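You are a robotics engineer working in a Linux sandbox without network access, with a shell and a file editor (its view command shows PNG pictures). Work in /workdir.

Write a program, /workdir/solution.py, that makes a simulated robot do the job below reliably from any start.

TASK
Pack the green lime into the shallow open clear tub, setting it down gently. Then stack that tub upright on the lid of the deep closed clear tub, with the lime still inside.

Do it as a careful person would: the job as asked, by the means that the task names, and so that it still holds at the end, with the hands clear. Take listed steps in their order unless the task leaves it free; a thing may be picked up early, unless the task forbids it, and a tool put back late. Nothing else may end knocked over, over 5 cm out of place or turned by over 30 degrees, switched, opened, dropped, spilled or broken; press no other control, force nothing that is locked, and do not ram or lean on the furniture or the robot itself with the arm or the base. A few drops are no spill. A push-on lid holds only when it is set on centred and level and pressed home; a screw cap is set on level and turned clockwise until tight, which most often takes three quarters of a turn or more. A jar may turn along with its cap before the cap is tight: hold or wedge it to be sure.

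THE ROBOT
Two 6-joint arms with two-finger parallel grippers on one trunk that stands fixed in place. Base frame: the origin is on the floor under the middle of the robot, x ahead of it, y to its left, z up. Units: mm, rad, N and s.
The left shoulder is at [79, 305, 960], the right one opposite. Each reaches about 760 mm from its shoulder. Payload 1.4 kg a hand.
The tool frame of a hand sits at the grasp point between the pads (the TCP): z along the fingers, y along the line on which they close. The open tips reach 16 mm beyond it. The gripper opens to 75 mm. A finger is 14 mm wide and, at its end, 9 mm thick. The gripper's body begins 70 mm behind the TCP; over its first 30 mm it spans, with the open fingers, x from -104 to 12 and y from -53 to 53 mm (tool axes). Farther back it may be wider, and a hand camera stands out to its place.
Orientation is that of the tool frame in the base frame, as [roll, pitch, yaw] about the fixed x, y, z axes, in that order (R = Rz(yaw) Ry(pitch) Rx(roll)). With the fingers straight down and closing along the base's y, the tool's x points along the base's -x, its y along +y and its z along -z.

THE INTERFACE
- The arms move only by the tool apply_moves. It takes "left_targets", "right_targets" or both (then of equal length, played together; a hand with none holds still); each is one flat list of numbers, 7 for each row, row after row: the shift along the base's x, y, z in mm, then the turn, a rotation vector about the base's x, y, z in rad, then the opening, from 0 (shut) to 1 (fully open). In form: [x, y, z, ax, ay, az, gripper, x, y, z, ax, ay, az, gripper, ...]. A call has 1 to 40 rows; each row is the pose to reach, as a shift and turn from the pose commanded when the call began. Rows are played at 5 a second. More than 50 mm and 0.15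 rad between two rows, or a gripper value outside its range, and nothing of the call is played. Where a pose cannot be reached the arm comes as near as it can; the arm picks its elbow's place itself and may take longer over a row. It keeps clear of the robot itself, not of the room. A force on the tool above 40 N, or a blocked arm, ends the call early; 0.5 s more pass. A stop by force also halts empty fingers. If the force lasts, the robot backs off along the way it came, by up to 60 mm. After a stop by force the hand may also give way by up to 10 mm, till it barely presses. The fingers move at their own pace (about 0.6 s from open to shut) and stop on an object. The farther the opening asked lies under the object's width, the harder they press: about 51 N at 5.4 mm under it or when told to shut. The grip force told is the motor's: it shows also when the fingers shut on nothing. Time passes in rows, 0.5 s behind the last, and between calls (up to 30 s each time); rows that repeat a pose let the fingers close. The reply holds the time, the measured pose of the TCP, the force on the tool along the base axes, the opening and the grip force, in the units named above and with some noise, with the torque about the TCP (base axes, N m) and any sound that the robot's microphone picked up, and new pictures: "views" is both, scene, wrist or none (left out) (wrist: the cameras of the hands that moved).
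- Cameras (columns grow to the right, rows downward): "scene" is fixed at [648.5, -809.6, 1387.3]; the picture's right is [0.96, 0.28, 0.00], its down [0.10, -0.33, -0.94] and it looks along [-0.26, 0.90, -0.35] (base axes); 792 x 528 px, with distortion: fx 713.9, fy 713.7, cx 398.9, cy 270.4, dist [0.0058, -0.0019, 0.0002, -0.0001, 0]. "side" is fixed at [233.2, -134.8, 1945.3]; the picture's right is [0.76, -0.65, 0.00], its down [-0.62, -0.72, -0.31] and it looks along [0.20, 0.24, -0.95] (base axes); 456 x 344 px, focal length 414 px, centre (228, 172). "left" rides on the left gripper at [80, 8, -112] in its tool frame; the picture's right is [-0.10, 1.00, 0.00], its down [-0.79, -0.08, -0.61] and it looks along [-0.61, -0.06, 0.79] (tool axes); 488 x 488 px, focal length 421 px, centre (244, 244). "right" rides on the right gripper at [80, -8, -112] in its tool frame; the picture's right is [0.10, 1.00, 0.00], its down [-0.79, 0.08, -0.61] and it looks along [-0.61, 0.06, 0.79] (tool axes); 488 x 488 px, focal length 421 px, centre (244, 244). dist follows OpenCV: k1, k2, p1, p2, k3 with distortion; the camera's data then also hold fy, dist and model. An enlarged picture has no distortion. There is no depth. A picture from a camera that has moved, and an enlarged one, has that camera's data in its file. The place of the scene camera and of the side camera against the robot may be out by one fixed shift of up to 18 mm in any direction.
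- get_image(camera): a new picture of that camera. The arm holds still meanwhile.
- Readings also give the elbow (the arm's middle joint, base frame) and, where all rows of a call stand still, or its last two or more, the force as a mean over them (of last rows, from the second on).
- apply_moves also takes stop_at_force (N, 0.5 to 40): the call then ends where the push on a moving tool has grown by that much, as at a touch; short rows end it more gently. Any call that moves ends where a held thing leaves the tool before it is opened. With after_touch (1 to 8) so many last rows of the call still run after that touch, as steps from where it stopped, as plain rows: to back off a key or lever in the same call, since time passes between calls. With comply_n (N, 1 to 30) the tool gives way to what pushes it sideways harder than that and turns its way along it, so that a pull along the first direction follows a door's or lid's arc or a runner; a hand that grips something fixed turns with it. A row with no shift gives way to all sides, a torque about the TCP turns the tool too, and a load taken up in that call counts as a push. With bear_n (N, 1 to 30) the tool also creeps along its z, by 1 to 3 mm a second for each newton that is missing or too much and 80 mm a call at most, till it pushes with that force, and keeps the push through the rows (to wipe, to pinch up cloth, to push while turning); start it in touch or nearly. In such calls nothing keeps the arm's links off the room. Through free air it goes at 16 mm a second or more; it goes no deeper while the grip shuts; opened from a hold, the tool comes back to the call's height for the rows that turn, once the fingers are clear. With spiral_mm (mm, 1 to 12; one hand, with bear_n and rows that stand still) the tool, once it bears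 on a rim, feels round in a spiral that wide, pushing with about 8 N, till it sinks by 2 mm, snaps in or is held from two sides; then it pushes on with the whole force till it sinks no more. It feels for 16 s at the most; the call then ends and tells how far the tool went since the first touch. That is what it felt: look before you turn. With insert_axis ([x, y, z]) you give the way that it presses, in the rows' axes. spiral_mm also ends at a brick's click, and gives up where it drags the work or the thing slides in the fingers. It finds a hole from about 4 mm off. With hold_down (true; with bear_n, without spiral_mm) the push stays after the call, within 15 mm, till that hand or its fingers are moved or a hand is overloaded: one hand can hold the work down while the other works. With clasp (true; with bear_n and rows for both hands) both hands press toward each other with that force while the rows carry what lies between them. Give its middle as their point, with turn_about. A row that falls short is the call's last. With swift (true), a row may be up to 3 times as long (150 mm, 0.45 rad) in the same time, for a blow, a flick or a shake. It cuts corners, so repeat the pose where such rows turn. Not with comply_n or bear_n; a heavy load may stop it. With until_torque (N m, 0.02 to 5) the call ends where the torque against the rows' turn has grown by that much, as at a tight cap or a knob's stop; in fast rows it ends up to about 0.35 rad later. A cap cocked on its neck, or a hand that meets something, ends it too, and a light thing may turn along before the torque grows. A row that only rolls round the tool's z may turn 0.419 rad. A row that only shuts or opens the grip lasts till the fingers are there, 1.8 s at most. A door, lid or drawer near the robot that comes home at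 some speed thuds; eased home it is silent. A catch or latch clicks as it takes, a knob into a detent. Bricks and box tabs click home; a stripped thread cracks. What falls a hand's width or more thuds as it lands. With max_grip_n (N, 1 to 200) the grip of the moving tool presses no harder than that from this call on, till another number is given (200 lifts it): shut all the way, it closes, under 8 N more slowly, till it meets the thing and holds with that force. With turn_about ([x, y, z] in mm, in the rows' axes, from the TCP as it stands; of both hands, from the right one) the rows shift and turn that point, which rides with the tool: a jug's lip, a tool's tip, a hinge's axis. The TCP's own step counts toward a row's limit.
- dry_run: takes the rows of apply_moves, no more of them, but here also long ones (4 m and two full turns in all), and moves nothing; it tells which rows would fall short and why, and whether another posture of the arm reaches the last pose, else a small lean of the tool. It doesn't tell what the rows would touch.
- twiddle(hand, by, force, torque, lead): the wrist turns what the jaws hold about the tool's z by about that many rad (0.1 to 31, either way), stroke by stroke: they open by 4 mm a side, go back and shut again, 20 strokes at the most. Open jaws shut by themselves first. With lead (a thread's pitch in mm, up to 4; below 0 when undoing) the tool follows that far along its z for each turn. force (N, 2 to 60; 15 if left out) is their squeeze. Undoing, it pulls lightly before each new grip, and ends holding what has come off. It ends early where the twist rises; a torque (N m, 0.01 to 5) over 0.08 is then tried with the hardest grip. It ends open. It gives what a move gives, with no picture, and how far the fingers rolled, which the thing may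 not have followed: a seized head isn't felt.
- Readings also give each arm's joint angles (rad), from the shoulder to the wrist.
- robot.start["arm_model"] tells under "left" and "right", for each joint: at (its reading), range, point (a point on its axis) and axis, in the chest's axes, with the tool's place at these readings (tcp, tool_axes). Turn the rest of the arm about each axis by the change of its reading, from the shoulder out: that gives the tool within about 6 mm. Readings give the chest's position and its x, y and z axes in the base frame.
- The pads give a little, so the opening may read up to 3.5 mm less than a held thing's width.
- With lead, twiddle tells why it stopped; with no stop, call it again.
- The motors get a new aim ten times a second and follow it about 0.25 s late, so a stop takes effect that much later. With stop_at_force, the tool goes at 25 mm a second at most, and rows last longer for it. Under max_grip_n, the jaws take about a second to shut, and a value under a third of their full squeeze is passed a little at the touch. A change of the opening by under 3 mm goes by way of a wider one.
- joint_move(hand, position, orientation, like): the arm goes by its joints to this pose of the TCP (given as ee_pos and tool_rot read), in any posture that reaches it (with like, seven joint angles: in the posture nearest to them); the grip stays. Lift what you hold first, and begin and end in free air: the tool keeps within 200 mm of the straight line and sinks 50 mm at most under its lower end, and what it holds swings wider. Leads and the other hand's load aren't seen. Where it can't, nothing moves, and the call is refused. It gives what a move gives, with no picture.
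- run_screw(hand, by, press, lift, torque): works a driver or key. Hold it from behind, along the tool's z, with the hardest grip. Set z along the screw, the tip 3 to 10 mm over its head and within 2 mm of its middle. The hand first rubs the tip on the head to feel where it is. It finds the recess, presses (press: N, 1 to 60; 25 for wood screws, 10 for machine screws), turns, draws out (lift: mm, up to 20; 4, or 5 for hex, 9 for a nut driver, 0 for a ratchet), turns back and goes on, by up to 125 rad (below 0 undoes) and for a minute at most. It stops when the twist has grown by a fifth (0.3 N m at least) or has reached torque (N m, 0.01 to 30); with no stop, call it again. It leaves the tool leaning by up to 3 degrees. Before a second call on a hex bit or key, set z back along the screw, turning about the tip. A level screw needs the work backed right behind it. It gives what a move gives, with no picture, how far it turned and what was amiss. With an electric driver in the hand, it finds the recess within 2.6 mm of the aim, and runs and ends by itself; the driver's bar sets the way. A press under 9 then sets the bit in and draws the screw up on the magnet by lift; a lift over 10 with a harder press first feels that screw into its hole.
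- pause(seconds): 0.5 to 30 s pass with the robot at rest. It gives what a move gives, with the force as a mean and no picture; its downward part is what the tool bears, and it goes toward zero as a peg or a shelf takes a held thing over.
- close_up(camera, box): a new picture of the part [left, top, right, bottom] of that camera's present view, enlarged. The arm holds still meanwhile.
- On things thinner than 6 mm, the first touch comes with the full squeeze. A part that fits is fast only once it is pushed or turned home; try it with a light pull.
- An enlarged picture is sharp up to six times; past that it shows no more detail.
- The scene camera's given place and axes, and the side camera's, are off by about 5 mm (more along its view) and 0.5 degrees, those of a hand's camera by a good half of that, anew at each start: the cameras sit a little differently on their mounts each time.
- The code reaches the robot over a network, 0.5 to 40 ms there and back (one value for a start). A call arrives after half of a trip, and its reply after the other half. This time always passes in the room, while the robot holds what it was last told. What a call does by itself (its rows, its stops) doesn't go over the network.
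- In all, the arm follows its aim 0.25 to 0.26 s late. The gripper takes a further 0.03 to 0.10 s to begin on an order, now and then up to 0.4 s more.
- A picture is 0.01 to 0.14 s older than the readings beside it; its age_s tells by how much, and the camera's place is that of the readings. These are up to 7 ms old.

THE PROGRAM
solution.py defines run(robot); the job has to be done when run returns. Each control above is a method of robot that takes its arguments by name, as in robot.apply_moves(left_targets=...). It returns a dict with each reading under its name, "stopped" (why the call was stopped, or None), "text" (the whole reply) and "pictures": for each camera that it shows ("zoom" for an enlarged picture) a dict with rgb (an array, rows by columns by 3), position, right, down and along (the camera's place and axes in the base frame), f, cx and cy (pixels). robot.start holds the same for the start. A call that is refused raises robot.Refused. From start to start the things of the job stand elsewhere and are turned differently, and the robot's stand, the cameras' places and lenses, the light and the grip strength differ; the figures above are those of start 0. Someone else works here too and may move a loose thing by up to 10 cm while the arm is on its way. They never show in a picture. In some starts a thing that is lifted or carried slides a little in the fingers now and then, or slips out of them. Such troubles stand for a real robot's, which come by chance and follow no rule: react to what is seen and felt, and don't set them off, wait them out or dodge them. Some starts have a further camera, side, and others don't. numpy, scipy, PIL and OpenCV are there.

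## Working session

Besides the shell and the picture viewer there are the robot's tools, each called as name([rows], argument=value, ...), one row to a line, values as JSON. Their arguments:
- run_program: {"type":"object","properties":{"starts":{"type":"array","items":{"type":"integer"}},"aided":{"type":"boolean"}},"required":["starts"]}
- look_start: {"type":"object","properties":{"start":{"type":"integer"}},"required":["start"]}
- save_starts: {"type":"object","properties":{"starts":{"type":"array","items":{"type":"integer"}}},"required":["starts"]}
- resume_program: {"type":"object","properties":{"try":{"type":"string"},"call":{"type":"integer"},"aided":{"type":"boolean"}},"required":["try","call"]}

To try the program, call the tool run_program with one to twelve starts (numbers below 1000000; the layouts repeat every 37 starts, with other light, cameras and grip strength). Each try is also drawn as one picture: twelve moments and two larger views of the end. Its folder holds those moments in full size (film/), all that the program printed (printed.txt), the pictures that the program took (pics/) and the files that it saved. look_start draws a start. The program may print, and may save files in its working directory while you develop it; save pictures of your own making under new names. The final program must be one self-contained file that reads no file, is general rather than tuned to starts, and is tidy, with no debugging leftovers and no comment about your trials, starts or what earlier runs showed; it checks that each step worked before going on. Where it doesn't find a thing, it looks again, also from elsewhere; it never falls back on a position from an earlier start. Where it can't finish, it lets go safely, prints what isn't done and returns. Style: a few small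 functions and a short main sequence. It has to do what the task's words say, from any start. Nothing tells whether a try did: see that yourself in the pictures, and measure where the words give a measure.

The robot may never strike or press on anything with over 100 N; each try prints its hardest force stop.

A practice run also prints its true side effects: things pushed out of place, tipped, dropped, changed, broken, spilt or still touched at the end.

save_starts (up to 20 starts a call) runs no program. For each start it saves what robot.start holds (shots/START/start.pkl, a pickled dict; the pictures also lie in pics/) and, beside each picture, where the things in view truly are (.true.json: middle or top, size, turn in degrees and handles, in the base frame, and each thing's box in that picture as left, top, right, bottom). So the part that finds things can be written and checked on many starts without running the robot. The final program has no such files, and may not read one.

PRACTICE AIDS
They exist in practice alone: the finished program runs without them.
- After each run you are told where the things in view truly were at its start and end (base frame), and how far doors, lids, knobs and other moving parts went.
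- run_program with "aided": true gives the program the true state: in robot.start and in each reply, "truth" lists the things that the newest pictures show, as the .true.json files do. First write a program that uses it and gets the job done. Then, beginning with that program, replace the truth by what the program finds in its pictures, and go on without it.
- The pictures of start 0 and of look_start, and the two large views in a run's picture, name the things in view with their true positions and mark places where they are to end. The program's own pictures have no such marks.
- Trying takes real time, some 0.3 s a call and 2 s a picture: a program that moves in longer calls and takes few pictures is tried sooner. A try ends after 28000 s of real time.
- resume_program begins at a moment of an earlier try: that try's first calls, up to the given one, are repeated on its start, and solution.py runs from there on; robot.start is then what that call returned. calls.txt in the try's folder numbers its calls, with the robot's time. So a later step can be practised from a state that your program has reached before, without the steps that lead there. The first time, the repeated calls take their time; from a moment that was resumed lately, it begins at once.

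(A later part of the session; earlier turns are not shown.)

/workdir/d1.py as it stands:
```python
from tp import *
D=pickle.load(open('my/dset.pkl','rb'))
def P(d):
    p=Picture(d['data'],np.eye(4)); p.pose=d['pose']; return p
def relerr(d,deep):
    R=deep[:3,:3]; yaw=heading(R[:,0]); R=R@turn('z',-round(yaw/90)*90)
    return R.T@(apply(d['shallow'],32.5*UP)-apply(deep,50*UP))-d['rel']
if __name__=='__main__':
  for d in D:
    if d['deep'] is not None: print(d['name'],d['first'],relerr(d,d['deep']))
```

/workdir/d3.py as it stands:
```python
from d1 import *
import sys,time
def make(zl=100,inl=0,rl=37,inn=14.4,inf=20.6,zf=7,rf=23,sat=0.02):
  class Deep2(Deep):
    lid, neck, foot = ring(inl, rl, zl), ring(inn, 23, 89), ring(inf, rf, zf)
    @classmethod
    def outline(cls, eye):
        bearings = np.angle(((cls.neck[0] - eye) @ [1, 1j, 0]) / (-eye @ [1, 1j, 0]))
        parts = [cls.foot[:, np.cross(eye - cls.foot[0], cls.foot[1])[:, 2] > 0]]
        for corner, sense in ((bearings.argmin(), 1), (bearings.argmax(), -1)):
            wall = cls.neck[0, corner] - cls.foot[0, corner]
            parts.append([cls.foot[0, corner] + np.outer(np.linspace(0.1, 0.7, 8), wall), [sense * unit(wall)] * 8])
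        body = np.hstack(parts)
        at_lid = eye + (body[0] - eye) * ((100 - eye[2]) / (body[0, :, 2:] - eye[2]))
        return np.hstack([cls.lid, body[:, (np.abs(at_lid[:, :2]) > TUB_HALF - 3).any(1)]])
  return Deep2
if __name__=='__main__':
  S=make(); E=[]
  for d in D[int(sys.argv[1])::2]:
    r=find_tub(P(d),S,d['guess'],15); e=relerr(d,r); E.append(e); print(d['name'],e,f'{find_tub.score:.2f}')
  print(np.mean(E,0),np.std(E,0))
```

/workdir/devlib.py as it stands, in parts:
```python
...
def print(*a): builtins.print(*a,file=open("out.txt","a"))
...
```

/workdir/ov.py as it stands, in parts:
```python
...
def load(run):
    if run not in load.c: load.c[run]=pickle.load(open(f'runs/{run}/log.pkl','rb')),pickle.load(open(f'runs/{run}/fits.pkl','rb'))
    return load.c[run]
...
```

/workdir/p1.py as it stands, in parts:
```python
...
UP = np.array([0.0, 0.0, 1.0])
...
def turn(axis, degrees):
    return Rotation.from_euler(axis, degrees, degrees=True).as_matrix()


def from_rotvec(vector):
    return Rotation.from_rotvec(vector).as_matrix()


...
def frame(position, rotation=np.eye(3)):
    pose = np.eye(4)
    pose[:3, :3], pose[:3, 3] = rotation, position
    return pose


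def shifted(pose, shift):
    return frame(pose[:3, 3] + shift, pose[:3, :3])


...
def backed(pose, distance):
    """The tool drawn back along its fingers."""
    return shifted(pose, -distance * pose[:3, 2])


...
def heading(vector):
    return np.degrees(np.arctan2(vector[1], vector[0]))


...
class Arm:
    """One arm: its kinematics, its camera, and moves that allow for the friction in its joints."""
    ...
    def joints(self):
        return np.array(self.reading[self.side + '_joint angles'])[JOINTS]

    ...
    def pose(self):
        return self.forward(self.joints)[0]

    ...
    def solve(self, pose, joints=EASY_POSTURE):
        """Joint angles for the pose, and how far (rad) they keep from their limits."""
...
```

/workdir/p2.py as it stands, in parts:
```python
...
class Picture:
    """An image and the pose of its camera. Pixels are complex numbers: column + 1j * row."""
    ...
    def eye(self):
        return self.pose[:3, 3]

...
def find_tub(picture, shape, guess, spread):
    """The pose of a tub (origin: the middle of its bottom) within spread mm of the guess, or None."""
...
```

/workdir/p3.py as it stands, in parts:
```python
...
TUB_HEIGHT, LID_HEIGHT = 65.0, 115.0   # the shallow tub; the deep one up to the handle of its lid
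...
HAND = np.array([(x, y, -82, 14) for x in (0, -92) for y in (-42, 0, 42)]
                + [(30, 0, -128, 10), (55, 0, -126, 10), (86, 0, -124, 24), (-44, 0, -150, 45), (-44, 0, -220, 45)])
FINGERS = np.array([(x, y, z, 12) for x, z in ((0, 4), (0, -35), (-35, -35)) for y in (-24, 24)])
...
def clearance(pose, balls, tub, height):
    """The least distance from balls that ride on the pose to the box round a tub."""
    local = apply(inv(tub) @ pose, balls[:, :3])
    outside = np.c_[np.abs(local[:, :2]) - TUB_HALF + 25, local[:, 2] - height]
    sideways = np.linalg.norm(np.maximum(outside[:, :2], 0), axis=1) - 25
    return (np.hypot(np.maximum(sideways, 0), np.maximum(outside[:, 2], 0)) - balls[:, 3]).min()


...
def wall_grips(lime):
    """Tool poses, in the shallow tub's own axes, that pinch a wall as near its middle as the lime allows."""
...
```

View /workdir/my/a.png

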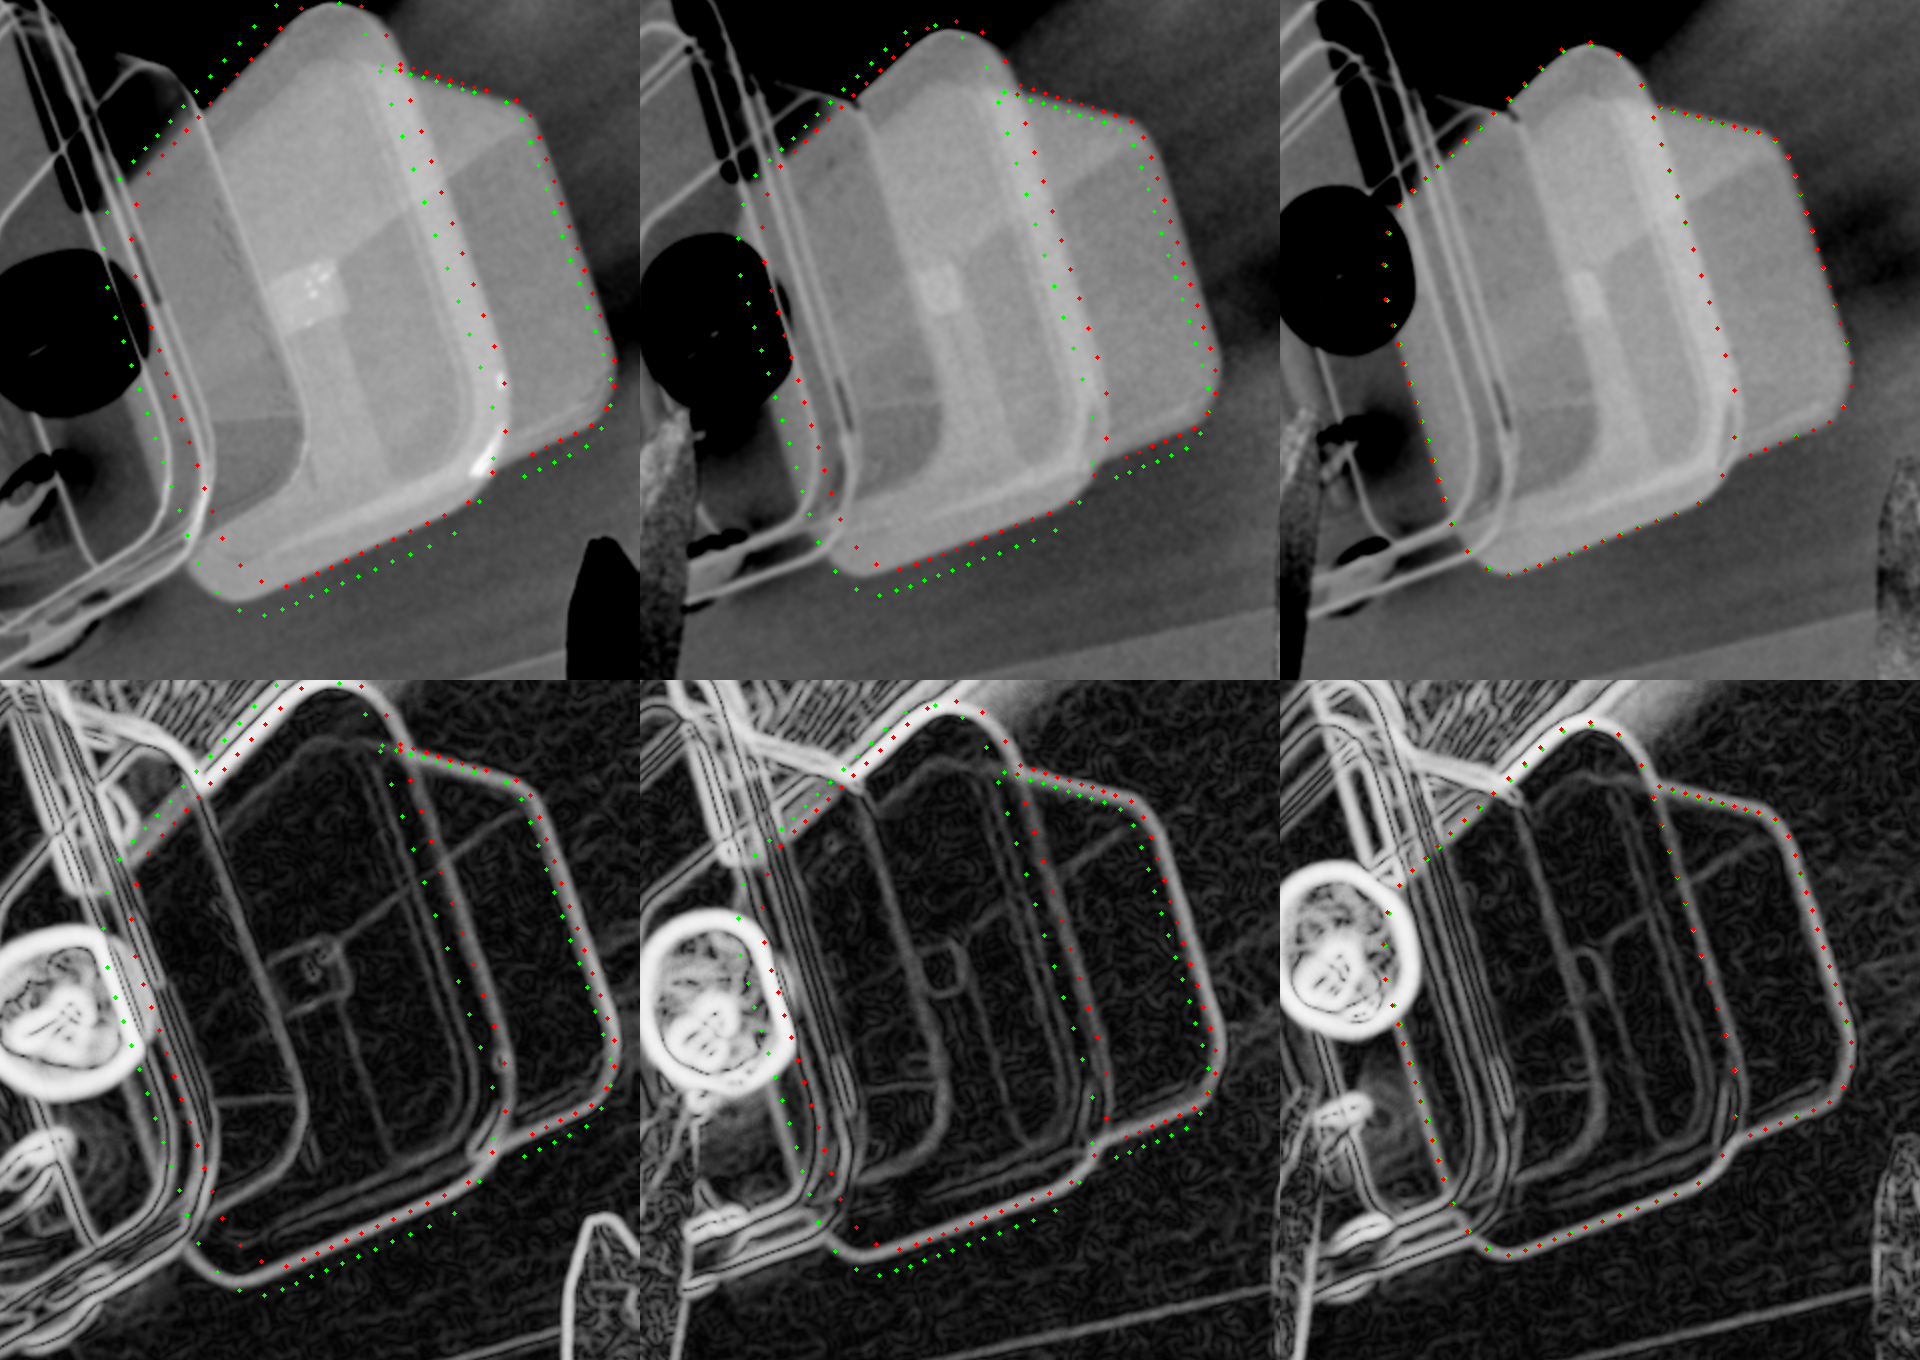

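```bash
cd /workdir; cat > d6.py <<'E'
from d3 import *
import glob
S=make()
runs=sorted(glob.glob('runs/02[2-5]*'))[int(sys.argv[1])::2]
for d in runs:
    try: log=pickle.load(open(d+'/log.pkl','rb')); F=pickle.load(open(d+'/fits.pkl','rb'))
    except: continue
    o=[]
    for j,f in enumerate(F):
        if f[2][0]=='d' and f[4]>40:
            p=Picture(list(log[f[0]][2]['pictures'].values())[0],np.eye(4)); p.pose=f[1]
            T={t['name']:t for t in log[f[0]][2]['truth']}
            if f[6] is None: continue
            kind='C' if f[4]==50 else 'S' if j+1<len(F) and F[j+1][4]==40 else 'v'
            sc=[]
            for q in (-90,0):
                g=frame(f[6][:3,3],turn('z',q)); g[:3,:3]=from_rotvec(np.cross(UP,f[6][:3,2]))@turn('z',q+(heading(f[6][:3,0])+45)%90-45)
                find_tub(p,S,g,10); sc.append(find_tub.score)
            o.append(f"{kind}{f[0]}{'' if abs(f[6][1,0])>.7 else '!'} {sc[0]:.2f}/{sc[1]:.2f}{'<' if sc[0]<sc[1] else ''}")
    print(d[5:],' | '.join(o))
E
export OMP_NUM_THREADS=1 OPENBLAS_NUM_THREADS=1; (python d6.py 0 > my/o0 & python d6.py 1 > my/o1; wait); cat my/o0 my/o1
```

```text
022_start11 v29 0.47/0.38 | S31! 0.42/0.40 | S47 0.54/0.42 | C65 0.46/0.37
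022_start5 v29 0.47/0.39 | S31 0.44/0.42 | v52 0.49/0.39 | S54 0.47/0.41 | S70 0.51/0.47 | C90 0.50/0.39
023_start14 v29 0.49/0.40 | S31 0.49/0.43 | S48 0.54/0.44 | C64 0.48/0.36
023_start17 v29 0.40/0.33 | S31 0.49/0.40 | S48 0.51/0.45 | C74 0.51/0.42
023_start19 v29 0.46/0.38 | S31 0.47/0.38 | v39 0.47/0.39 | S41 0.45/0.42 | S58 0.50/0.39 | C80 0.47/0.37
023_start21 v11 0.34/0.30 | S13 0.42/0.37 | v24 0.44/0.34 | S26 0.44/0.38 | v117 0.43/0.35 | S119 0.39/0.35 | v127 0.42/0.34 | S129 0.40/0.34 | v137 0.44/0.35 | S139 0.38/0.34 | v147 0.43/0.35 | S149 0.38/0.34
023_start23 v27 0.49/0.39 | S29 0.48/0.41 | S46 0.54/0.49 | C60 0.51/0.45
024_start21 v11 0.34/0.30 | v13 0.41/0.37 | v51 0.43/0.36 | v53 0.45/0.35 | S70 0.44/0.40 | C86 0.43/0.33
024_start26 v27 0.46/0.37 | v29 0.43/0.40 | v55 0.48/0.38 | v57 0.50/0.38 | S74 0.53/0.44 | C90 0.46/0.37
024_start28 v28 0.48/0.40 | v30 0.39/0.38 | v57 0.41/0.37 | v59 0.45/0.39 | S76 0.49/0.41 | C92 0.47/0.40
024_start30 v27 0.38/0.35 | v29 0.47/0.40 | S46 0.49/0.39 | C60 0.43/0.42
024_start32 v29 0.39/0.34 | v31 0.47/0.39 | S48 0.46/0.39 | C64 0.44/0.35
025_start10 v28 0.41/0.34 | v30 0.44/0.35 | v57 0.44/0.38 | v59 0.41/0.38 | S76 0.50/0.41 | C98 0.47/0.39
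025_start30 v28 0.39/0.36 | v30 0.48/0.41 | S47 0.46/0.38 | C69 0.41/0.38
025_start34 v30 0.44/0.39 | v32 0.50/0.41 | S49 0.50/0.45 | C67 0.52/0.42
025_start36 v28 0.46/0.41 | v30 0.52/0.40 | S47 0.51/0.39 | C63 0.45/0.41
025_start6 v30 0.47/0.36 | v32 0.42/0.37 | S49 0.49/0.41 | C65 0.44/0.40
022_start22 v28 0.44/0.39 | S30 0.47/0.38 | v54 0.45/0.39 | S56 0.41/0.38 | v83 0.46/0.40 | S85 0.48/0.41 | v111 0.45/0.40 | S113 0.48/0.41 | v139 0.45/0.39 | S141 0.48/0.42 | v167 0.45/0.40 | S169 0.49/0.41 | v196 0.45/0.40 | S198 0.48/0.41 | v224 0.44/0.40 | S226 0.48/0.41 | v252 0.45/0.39 | S254 0.48/0.41
022_start9 v27 0.44/0.39 | S29 0.49/0.42 | v55 0.46/0.39 | S57 0.51/0.40 | S73 0.53/0.42 | C93 0.45/0.34
023_start16 v29 0.43/0.35 | S31 0.43/0.36 | S48 0.47/0.41 | C66 0.46/0.38
023_start18 v27 0.44/0.35 | S29 0.45/0.39 | S46 0.49/0.38 | C66 0.45/0.36
023_start20 v27 0.44/0.35 | S29! 0.40/0.40 | S46 0.47/0.40 | C62 0.45/0.37
023_start22 v28 0.44/0.38 | S30 0.48/0.38 | v57 0.45/0.40 | S59 0.43/0.38 | S76 0.49/0.42 | C94 0.46/0.39
023_start24 v27 0.51/0.38 | S29 0.48/0.38 | S46 0.53/0.43 | C62 0.49/0.40
024_start25 v27 0.39/0.34 | v29! 0.34/0.33 | S46 0.44/0.37 | C66 0.46/0.38
024_start27 v27 0.48/0.40 | v29 0.46/0.41 | S46 0.53/0.44 | C62 0.49/0.39
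024_start29 v51 0.41/0.38 | v53 0.47/0.40 | S70 0.50/0.44 | C87 0.42/0.34
024_start31 v27 0.42/0.36 | v29 0.41/0.35 | v57 0.46/0.37 | v59! 0.38/0.37 | v65 0.48/0.39 | v67 0.48/0.41 | S84 0.47/0.43 | C107 0.43/0.34
024_start33 v29 0.40/0.35 | v31 0.49/0.42 | S48 0.53/0.43 | C70 0.48/0.41
025_start15 v31 0.41/0.36 | v33 0.41/0.39 | S50! 0.45/0.42 | v79 0.45/0.37 | v81 0.47/0.39 | S98! 0.45/0.44 | v127 0.44/0.38 | v129 0.46/0.39 | S146 0.46/0.41 | C162 0.46/0.38
025_start31 v29 0.42/0.36 | v31 0.41/0.33 | v59 0.47/0.39 | v61 0.48/0.40 | v86 0.47/0.39 | v88 0.49/0.41 | S105 0.45/0.39 | C120 0.41/0.34 | C130 0.41/0.36 | C139 0.43/0.34 | C157 0.40/0.32
025_start35 v31 0.47/0.42 | v33 0.49/0.39 | S50 0.54/0.41 | C70 0.45/0.38
025_start4 v28 0.39/0.36 | v30 0.47/0.39 | S47 0.43/0.34 | C63 0.36/0.28
025_start7 v30 0.41/0.35 | v32 0.44/0.36 | S49! 0.46/0.46< | v78 0.50/0.38 | v80! 0.41/0.39 | S97 0.47/0.41 | C115 0.38/0.32
```

```bash
cd /workdir; cat > tp4.py <<'E'
from tp import *
st=pickle.load(open('shots/0/start.pkl','rb')); left,right=[Arm(types.SimpleNamespace(start=st),h) for h in('left','right')]
def why(arm,tub,lime,deep):
    for grip,aside in wall_grips(lime):
        G=tub@grip
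        if (G-tub)[1,3]<40: continue
        rs=[arm.solve(p)[1] for p in (G,backed(G,70),backed(G,130),shifted(G,35*UP))]
        if min(rs)>-1: print((G-tub)[:3,3],round(np.degrees(np.arccos(-G[2,2]))),'az',round(heading(G[:3,2])),np.round(rs,2).tolist(),round(clearance(G,np.vstack([HAND,FINGERS]),deep,LID_HEIGHT)))
if __name__=='__main__':
  for dx in (590,):
    deep=frame([dx,230,900],turn('z',-90))
    for sgn in (1,-1):
        tub=frame([dx+4*sgn+15,230,1013],turn('y',11*sgn)@turn('z',-90)); lime=np.array([32,45*sgn,27.])
        print(sgn); why(left,tub,lime,deep)
E
python tp4.py
```

```text
1
-1
[ 8.7 75.4 43.4] 48 az -18 [0.34, 0.37, 0.34, 0.17] 22
[12.  75.4 44. ] 53 az -15 [0.43, 0.48, 0.49, 0.32] 22
[15.7 75.4 44.8] 58 az -13 [0.51, 0.58, 0.6, 0.42] 23
[20.3 75.4 45.6] 63 az -12 [0.57, 0.65, 0.69, 0.49] 25
[25.8 75.4 46.7] 67 az -10 [0.62, 0.72, 0.78, 0.55] 12
```

```bash
cd /workdir; cat > jl.py <<'E'
import pickle,sys,numpy as np
np.set_printoptions(suppress=True,linewidth=200,precision=2)
log=pickle.load(open(sys.argv[1]+'/log.pkl','rb'))
for i in range(int(sys.argv[2]),min(len(log),int(sys.argv[3])+1)):
    n,k,r=log[i]; s=[x for x in('left','right') if x+'_targets' in k]
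    if s:
        s=s[0]; rows=np.reshape(k[s+'_targets'],(-1,7))
        print(i,s,len(rows),'cmd',rows[-1,:6],'pos',np.array(r[s+'_ee_pos']).round(),'q',np.array(r[s+'_joint angles']),r['time'])
E
python jl.py runs/025_start31 112 158; python - <<'E'
import pickle
log=pickle.load(open('/workdir/runs/025_start31/log.pkl','rb'))
print(log[137][2]['text'][:1200])
E
```

```text
112 left 14 cmd [-108.21   31.79   65.82    0.01    0.     -0.01] pos [ 534.  335. 1129.] q [-0.26  0.34  0.    1.07  0.92  1.08  0.21] 360.1
113 left 14 cmd [-228.69   -6.41  -28.19    0.41    0.25   -0.07] pos [ 304.  329. 1106.] q [-0.21 -0.35  0.    1.66  1.26  1.41 -0.11] 363.5
114 right 40 cmd [-196.95 -353.07  -89.83    1.35    0.57   -1.71] pos [ 302. -323. 1109.] q [-0.18 -0.53  0.    1.84  1.06  1.41 -0.16] 372.1
115 right 1 cmd [ 0.  0.  0. -0.  0.  0.] pos [ 302. -323. 1109.] q [-0.18 -0.53  0.    1.84  1.06  1.41 -0.16] 372.8
116 left 22 cmd [106.3  -38.51  99.09  -1.33   0.39   0.84] pos [ 408.  291. 1200.] q [-0.44  0.1   0.    1.24  1.39  0.64  1.12] 378.1
118 left 22 cmd [-100.58   43.33  -93.96    1.37   -0.38   -0.76] pos [ 305.  334. 1108.] q [-0.21 -0.37  0.    1.67  1.23  1.44 -0.07] 386.6
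119 right 28 cmd [202.22 344.24  57.9   -1.3   -0.51   1.73] pos [ 502.   19. 1171.] q [ 0.72  0.51  0.    0.73  1.06  1.63 -1.72] 393.7
122 right 40 cmd [-200.97 -348.09  -64.33    1.33    0.45   -1.71] pos [ 302. -327. 1102.] q [-0.18 -0.59  0.    1.92  0.98  1.42 -0.16] 430.0
123 right 1 cmd [ 0.  0.  0. -0.  0.  0.] pos [ 302. -326. 1102.] q [-0.18 -0.59  0.    1.92  0.98  1.42 -0.16] 430.7
124 right 4 cmd [ 1.48 -4.58 21.37 -0.04  0.18 -0.04] pos [ 302. -331. 1123.] q [-0.13 -0.4   0.    1.64  1.23  1.52 -0.15] 432.0
125 left 22 cmd [114.63 -49.65  90.75  -1.36   0.36   0.8 ] pos [ 423.  286. 1196.] q [-0.4   0.1   0.    1.25  1.3   0.69  1.22] 437.4
127 left 22 cmd [-116.35   50.58  -90.48    1.36   -0.36   -0.82] pos [ 305.  334. 1109.] q [-0.21 -0.36  0.    1.66  1.24  1.45 -0.08] 446.1
128 right 40 cmd [197.19 355.18  36.99  -1.09  -0.54   1.9 ] pos [ 498.   21. 1164.] q [ 0.7   0.48  0.    0.8   1.03  1.54 -1.72] 455.7
129 right 1 cmd [0. 0. 0. 0. 0. 0.] pos [ 498.   21. 1164.] q [ 0.7   0.48  0.    0.8   1.03  1.54 -1.72] 456.4
132 right 40 cmd [-195.25 -357.9   -54.6     1.26    0.44   -1.79] pos [ 304. -336. 1105.] q [-0.17 -0.59  0.    1.91  0.98  1.49 -0.15] 490.0
133 right 1 cmd [0. 0. 0. 0. 0. 0.] pos [ 304. -336. 1105.] q [-0.17 -0.59  0.    1.91  0.98  1.49 -0.15] 490.7
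134 left 22 cmd [117.11 -52.01  90.99  -1.36   0.35   0.81] pos [ 423.  285. 1197.] q [-0.4   0.1   0.    1.25  1.3   0.7   1.22] 495.9
136 left 22 cmd [-116.85   51.08  -91.3     1.36   -0.36   -0.81] pos [ 306.  334. 1109.] q [-0.21 -0.36  0.    1.66  1.24  1.44 -0.07] 504.2
137 right 40 cmd [195.74 376.63  57.15  -1.3   -0.34   1.85] pos [ 494.   24. 1170.] q [ 0.74  0.72  0.    0.29  1.35  1.61 -1.64] 512.5
138 right 1 cmd [0. 0. 0. 0. 0. 0.] pos [ 494.   24. 1170.] q [ 0.74  0.72  0.    0.29  1.35  1.61 -1.64] 513.3
141 right 40 cmd [-193.69 -377.98  -60.4     1.19    0.35   -1.81] pos [ 300. -350. 1102.] q [-0.25 -0.54  0.    1.87  1.03  1.45 -0.2 ] 545.5
142 right 1 cmd [0. 0. 0. 0. 0. 0.] pos [ 300. -350. 1102.] q [-0.25 -0.54  0.    1.87  1.03  1.45 -0.2 ] 546.2
143 right 4 cmd [ 3.45 19.48 18.92  0.    0.1   0.02] pos [ 303. -332. 1121.] q [-0.13 -0.42  0.    1.67  1.2   1.53 -0.14] 547.5
144 left 22 cmd [116.5  -51.34  89.24  -1.35   0.36   0.81] pos [ 423.  284. 1195.] q [-0.39  0.1   0.    1.26  1.29  0.69  1.22] 552.9
146 left 22 cmd [-117.12   52.1   -89.14    1.36   -0.35   -0.81] pos [ 304.  334. 1109.] q [-0.21 -0.36  0.    1.66  1.24  1.45 -0.08] 561.2
147 right 40 cmd [179.76 378.71  52.33  -1.13  -0.52   1.92] pos [ 485.   48. 1172.] q [ 0.77  0.64  0.    0.46  1.23  1.58 -1.7 ] 570.0
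148 right 1 cmd [0. 0. 0. 0. 0. 0.] pos [ 485.   48. 1172.] q [ 0.77  0.64  0.    0.46  1.23  1.58 -1.7 ] 570.7
149 right 40 cmd [-161.74 -395.71  -18.94    1.1     0.48   -2.  ] pos [ 321. -347. 1155.] q [-0.14 -0.24  0.    1.39  1.35  1.6  -0.13] 579.3
150 right 1 cmd [0. 0. 0. 0. 0. 0.] pos [ 321. -347. 1155.] q [-0.14 -0.24  0.    1.39  1.35  1.6  -0.13] 580.0
151 right 4 cmd [-20.15  14.6  -32.11   0.07  -0.04   0.06] pos [ 301. -332. 1126.] q [-0.17 -0.41  0.    1.64  1.23  1.48 -0.14] 581.4
152 left 22 cmd [118.51 -51.75  89.67  -1.36   0.36   0.81] pos [ 425.  285. 1195.] q [-0.39  0.1   0.    1.25  1.3   0.69  1.22] 586.8
154 left 22 cmd [-118.51   51.95  -89.45    1.36   -0.36   -0.81] pos [ 305.  334. 1108.] q [-0.2  -0.36  0.    1.66  1.24  1.45 -0.07] 595.5
155 right 40 cmd [178.34 381.94  53.13  -1.18  -0.56   1.89] pos [ 481.   46. 1181.] q [ 0.78  0.59  0.    0.54  1.18  1.62 -1.68] 604.4
156 right 1 cmd [ 0.  0.  0. -0.  0.  0.] pos [ 481.   46. 1181.] q [ 0.78  0.59  0.    0.54  1.18  1.62 -1.68] 605.1
time: 512.5
left_ee_pos: [305.5, 334.0, 1109.1]
left_tool_rot: [-3.063, 0.611, -3.018]
left_contact_force: [1.1, 1.2, 2.6]
left_ft_torque: [-0.05, 0.05, 0.0]
left_finger_gap: 74.7
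left_grasp_force: 0.0
left_joint angles: [-0.209, -0.358, 0.0, 1.656, 1.239, 1.443, -0.07]
left_elbow: [-13.1, 285.9, 1207.2]
right_ee_pos: [494.2, 24.4, 1169.6]
right_tool_rot: [-2.372, -0.077, -0.817]
right_contact_force: [-2.7, -2.1, -0.6]
right_ft_torque: [0.08, -0.12, -0.09]
right_finger_gap: 74.6
right_grasp_force: 0.0
right_joint angles: [0.737, 0.724, 0.0, 0.291, 1.354, 1.613, -1.637]
right_elbow: [202.4, -169.9, 1157.9]
right hand out of reach, approached as far as the arm can: row 38 (row 38: the arm can't take that pose from this posture; short by 7.0 mm and 0.052 rad)
right joints allow a turn about the tool's z of: [0.0, -0.349]
chest position: [-0.1, -0.0, 959.9]
chest axes: [[1.0, 0.0, 0.0], [0.0, 1.0, 0.0], [0.0, 0.0, 1.0]]
```

```bash
cd /workdir; cat > sg.py <<'E'
from tp import *
np.set_printoptions(precision=0)
for d in sys.argv[1:]:
    log=pickle.load(open(f'runs/{d}/log.pkl','rb')); st=dict(log[0][2])
    if 'arm_model' not in st: continue
    A={h:Arm(types.SimpleNamespace(start=st),h) for h in('left','right')}
    C={h:A[h].pose for h in A}
    for i,(n,k,r) in enumerate(log):
        for h,a in A.items():
            if h+'_targets' in k:
                row=np.reshape(k[h+'_targets'],(-1,7))[-1]; a.reading=r
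                C[h]=frame(C[h][:3,3]+row[:3],from_rotvec(row[3:6])@C[h][:3,:3])
                q,_=a.solve(C[h],a.joints)
                print(i,h[0],'sag mrad',1000*(q-a.joints),'mm',(C[h]-a.pose)[:3,3],'fk',a.pose[:3,3]-r[h+'_ee_pos'],f'elb {a.joints[2]:.2f}',r[h+'_finger_gap'],'SHORT' if 'out of reach' in r['text'] else '')
E
python sg.py 025_start30 | cut -c1-150; python - <<'E'
import pickle
log=pickle.load(open('/workdir/runs/025_start31/log.pkl','rb'))
print({k:v for k,v in log[137][2].items() if k not in('text','truth','pictures')})
E
```

```text
1 l sag mrad [ -7.  -4.  -9.  -6. -11.  -8.] mm [2. 0. 5.] fk [ 0.  0. -0.] elb 1.66 74.9 
2 r sag mrad [  1.   1. -16.  -1.  -5.  -1.] mm [2. 1. 5.] fk [0. 0. 0.] elb 1.66 75.1 
3 r sag mrad [  8.  11. -12.   7.   9.  -2.] mm [-0.  3. -0.] fk [ 0.  0. -0.] elb 1.05 75.1 
5 r sag mrad [ -9.  -2.  -2.   7. -13.   0.] mm [-2. -0.  1.] fk [-0. -0.  0.] elb 1.31 75.1 
7 r sag mrad [ -1.  19. -25.   4.  -7.  -8.] mm [5. 1. 1.] fk [-0.  0.  0.] elb 1.38 75.1 
9 r sag mrad [  7.   3.   3. -11.   6.   6.] mm [ 2.  2. -2.] fk [ 0. -0. -1.] elb 1.36 75.1 
11 r sag mrad [  4.  15. -12.  -7.   7.   6.] mm [ 4.  1. -3.] fk [-0.  0. -0.] elb 1.40 75.1 
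12 r sag mrad [ 2. 12. -7. -4.  3.  2.] mm [ 2.  1. -3.] fk [ 0.  1. -0.] elb 1.39 46.1 
13 r sag mrad [ -5.  20. -32.   9. -11.  -5.] mm [ 4. -1. -0.] fk [-0.  0. -0.] elb 0.82 46.1 
14 r sag mrad [  2.  16. -28.   8.   9.  -7.] mm [3. 1. 1.] fk [-0. -0. -0.] elb 0.73 46.1 
16 r sag mrad [ -1.  19. -52.  17.  -7.   9.] mm [2. 2. 5.] fk [ 0. -0.  0.] elb 0.41 46.1 
18 r sag mrad [  3.  16. -22.  -2.  -1.   5.] mm [ 2.  4. -1.] fk [-0. -0. -0.] elb 0.56 46.1 
19 r sag mrad [ -2.   4. -15.   3.   2.  -2.] mm [ 2. -1.  2.] fk [-0.  0. -0.] elb 0.39 45.8 
20 r sag mrad [-2. -6. -6. -1.  2. -2.] mm [ 2. -1.  6.] fk [-0. -0. -0.] elb 0.48 45.7 
21 r sag mrad [ -2.  -7.   6. -11.   4.  -2.] mm [ 2. -1.  3.] fk [ 0. -0.  0.] elb 0.47 57.9 
22 r sag mrad [ -0.  -2. -18.  10.   0.   0.] mm [-0. -0.  5.] fk [0. 0. 0.] elb 0.57 57.9 
23 r sag mrad [-5. -4.  3. -9. -9. -6.] mm [ 1. -0.  1.] fk [-0. -0.  0.] elb 1.62 74.8 
24 r sag mrad [  1.  11. -11.   9.   4.  -7.] mm [ 1.  0. -2.] fk [-0.  0. -1.] elb 0.89 74.8 
26 r sag mrad [-1. -6.  8.  3. -9. -8.] mm [-2.  1. -2.] fk [ 0.  0. -0.] elb 1.64 74.8 
27 l sag mrad [ -3.   8.  -3.   0. -11.   7.] mm [ 2. -0.  0.] fk [-0.  1. -0.] elb 1.53 74.9 
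29 l sag mrad [ -3.  14. -10.   8.   2. -15.] mm [ 1.  2. -3.] fk [-0.  0.  0.] elb 1.13 74.9 
31 l sag mrad [-2. -8. 10. -9.  5. -9.] mm [-0.  2. -0.] fk [-0.  0. -0.] elb 1.71 74.9 
32 r sag mrad [ -3.  12. -17.  12. -10. -14.] mm [1. 1. 0.] fk [ 0.  0. -1.] elb 1.26 74.8 
34 l sag mrad [ -5.  11. -28.  19.  -9.  -6.] mm [0. 1. 2.] fk [-0. -0. -0.] elb 0.64 74.9 
36 l sag mrad [ -3.  11. -11.  -7.  -6. -10.] mm [ 4. -1. -0.] fk [-0. -0.  0.] elb 1.65 44.9 
38 l sag mrad [-3. 12. -8. -5. -7. -4.] mm [ 3. -1. -3.] fk [ 0. -0.  1.] elb 1.54 44.9 
39 l sag mrad [ -1.   9.  -5. -10.  -4.  -2.] mm [ 2. -1. -2.] fk [0. 0. 0.] elb 1.54 12.5 
40 l sag mrad [  2. -26. -11.  -1.   3.  10.] mm [ 2. -2. 19.] fk [0. 0. 0.] elb 1.51 12.5 
41 l sag mrad [ -3. -26. -25. -21. -11.  13.] mm [ 8. -4. 28.] fk [ 0.  1. -0.] elb 1.46 12.5 
43 l sag mrad [ -3.   3. -28. -21.   7.  24.] mm [ 7. -1. 14.] fk [-0. -0. -1.] elb 0.88 12.5 
45 l sag mrad [ -2.   5. -28.  -4. -24.  11.] mm [ 3. -2. 10.] fk [0. 0. 0.] elb 0.87 12.5 
46 r sag mrad [ -4.  21. -26.   9.  -1.  -6.] mm [ 4.  2. -2.] fk [-0. -0.  0.] elb 0.94 74.8 
49 l sag mrad [  2. -25. -11. -21. -12.   7.] mm [ 2. -3. 22.] fk [ 0.  0. -1.] elb 1.04 12.5 
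51 l sag mrad [  1. -23.   3. -20. -17.   8.] mm [ 0. -3. 15.] fk [-0.  0.  0.] elb 1.12 12.5 
53 l sag mrad [  1. -22. -13. -15. -12.   9.] mm [ 1. -3. 19.] fk [ 0. -1.  0.] elb 1.06 12.5 
55 l sag mrad [  2. -23. -15. -22. -11.  20.] mm [ 2. -3. 22.] fk [0. 0. 0.] elb 1.07 12.5 
57 l sag mrad [ -4. -18.  -7. -20. -21.   9.] mm [ 2. -1. 16.] fk [ 0. -1.  0.] elb 1.14 12.5 
59 l sag mrad [ -2. -15.  -3.  -1.  -6.   2.] mm [-1. -0. 10.] fk [-0.  0. -1.] elb 1.14 42.0 
60 l sag mrad [ -2. -15.   5.  10.  -3.  -8.] mm [-5. -1.  3.] fk [ 0.  0. -1.] elb 1.25 42.0 
61 l sag mrad [ 2.  1. -0. 16.  8. -7.] mm [-3.  0. -2.] fk [ 0. -0.  0.] elb 1.70 75.1 
62 r sag mrad [ -5.   5. -10.   8.  -7.  -1.] mm [-0. -0.  1.] fk [0. 0. 0.] elb 1.67 74.8 
63 r sag mrad [ -5.   5. -10.   8.  -7.  -1.] mm [-0. -0.  1.] fk [0. 0. 0.] elb 1.67 74.8 
64 l sag mrad [ -4.   8.  -2. -10.  -9.   2.] mm [ 3.  2. -0.] fk [ 0. -0. -0.] elb 1.09 75.1 
66 l sag mrad [ 2. -5.  5. -7.  6. -5.] mm [0. 1. 0.] fk [-0. -0. -1.] elb 1.70 75.1 
67 r sag mrad [  3.   9.  -1.   1.  -7. -11.] mm [-0.  4. -5.] fk [-0. -0.  0.] elb 0.79 74.8 
68 r sag mrad [  3.   9.  -1.   1.  -7. -11.] mm [-0.  4. -5.] fk [-0. -0.  0.] elb 0.79 74.8 
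71 r sag mrad [ 1.  4. -9.  5. -3.  0.] mm [0. 1. 2.] fk [0. 0. 0.] elb 1.77 74.8 
72 r sag mrad [ 1.  4. -9.  5. -3.  0.] mm [0. 1. 2.] fk [0. 0. 0.] elb 1.77 74.8 
{'stopped': None, 'time': 512.5, 'left_ee_pos': [305.5, 334.0, 1109.1], 'left_tool_rot': [-3.063, 0.611, -3.018], 'left_contact_force': [1.1, 1.2, 2.6], 'left_ft_torque': [-0.05, 0.05, 0.0], 'left_finger_gap': 74.7, 'left_grasp_force': 0.0, 'left_joint angles': [-0.209, -0.358, 0.0, 1.656, 1.239, 1.443, -0.07], 'left_elbow': [-13.1, 285.9, 1207.2], 'right_ee_pos': [494.2, 24.4, 1169.6], 'right_tool_rot': [-2.372, -0.077, -0.817], 'right_contact_force': [-2.7, -2.1, -0.6], 'right_ft_torque': [0.08, -0.12, -0.09], 'right_finger_gap': 74.6, 'right_grasp_force': 0.0, 'right_joint angles': [0.737, 0.724, 0.0, 0.291, 1.354, 1.613, -1.637], 'right_elbow': [202.4, -169.9, 1157.9], 'right hand out of reach, approached as far as the arm can': "row 38 (row 38: the arm can't take that pose from this posture; short by 7.0 mm and 0.052 rad)", "right joints allow a turn about the tool's z of": [0.0, -0.349], 'chest position': [-0.1, -0.0, 959.9], 'chest axes': [[1.0, 0.0, 0.0], [0.0, 1.0, 0.0], [0.0, 0.0, 1.0]]}
```

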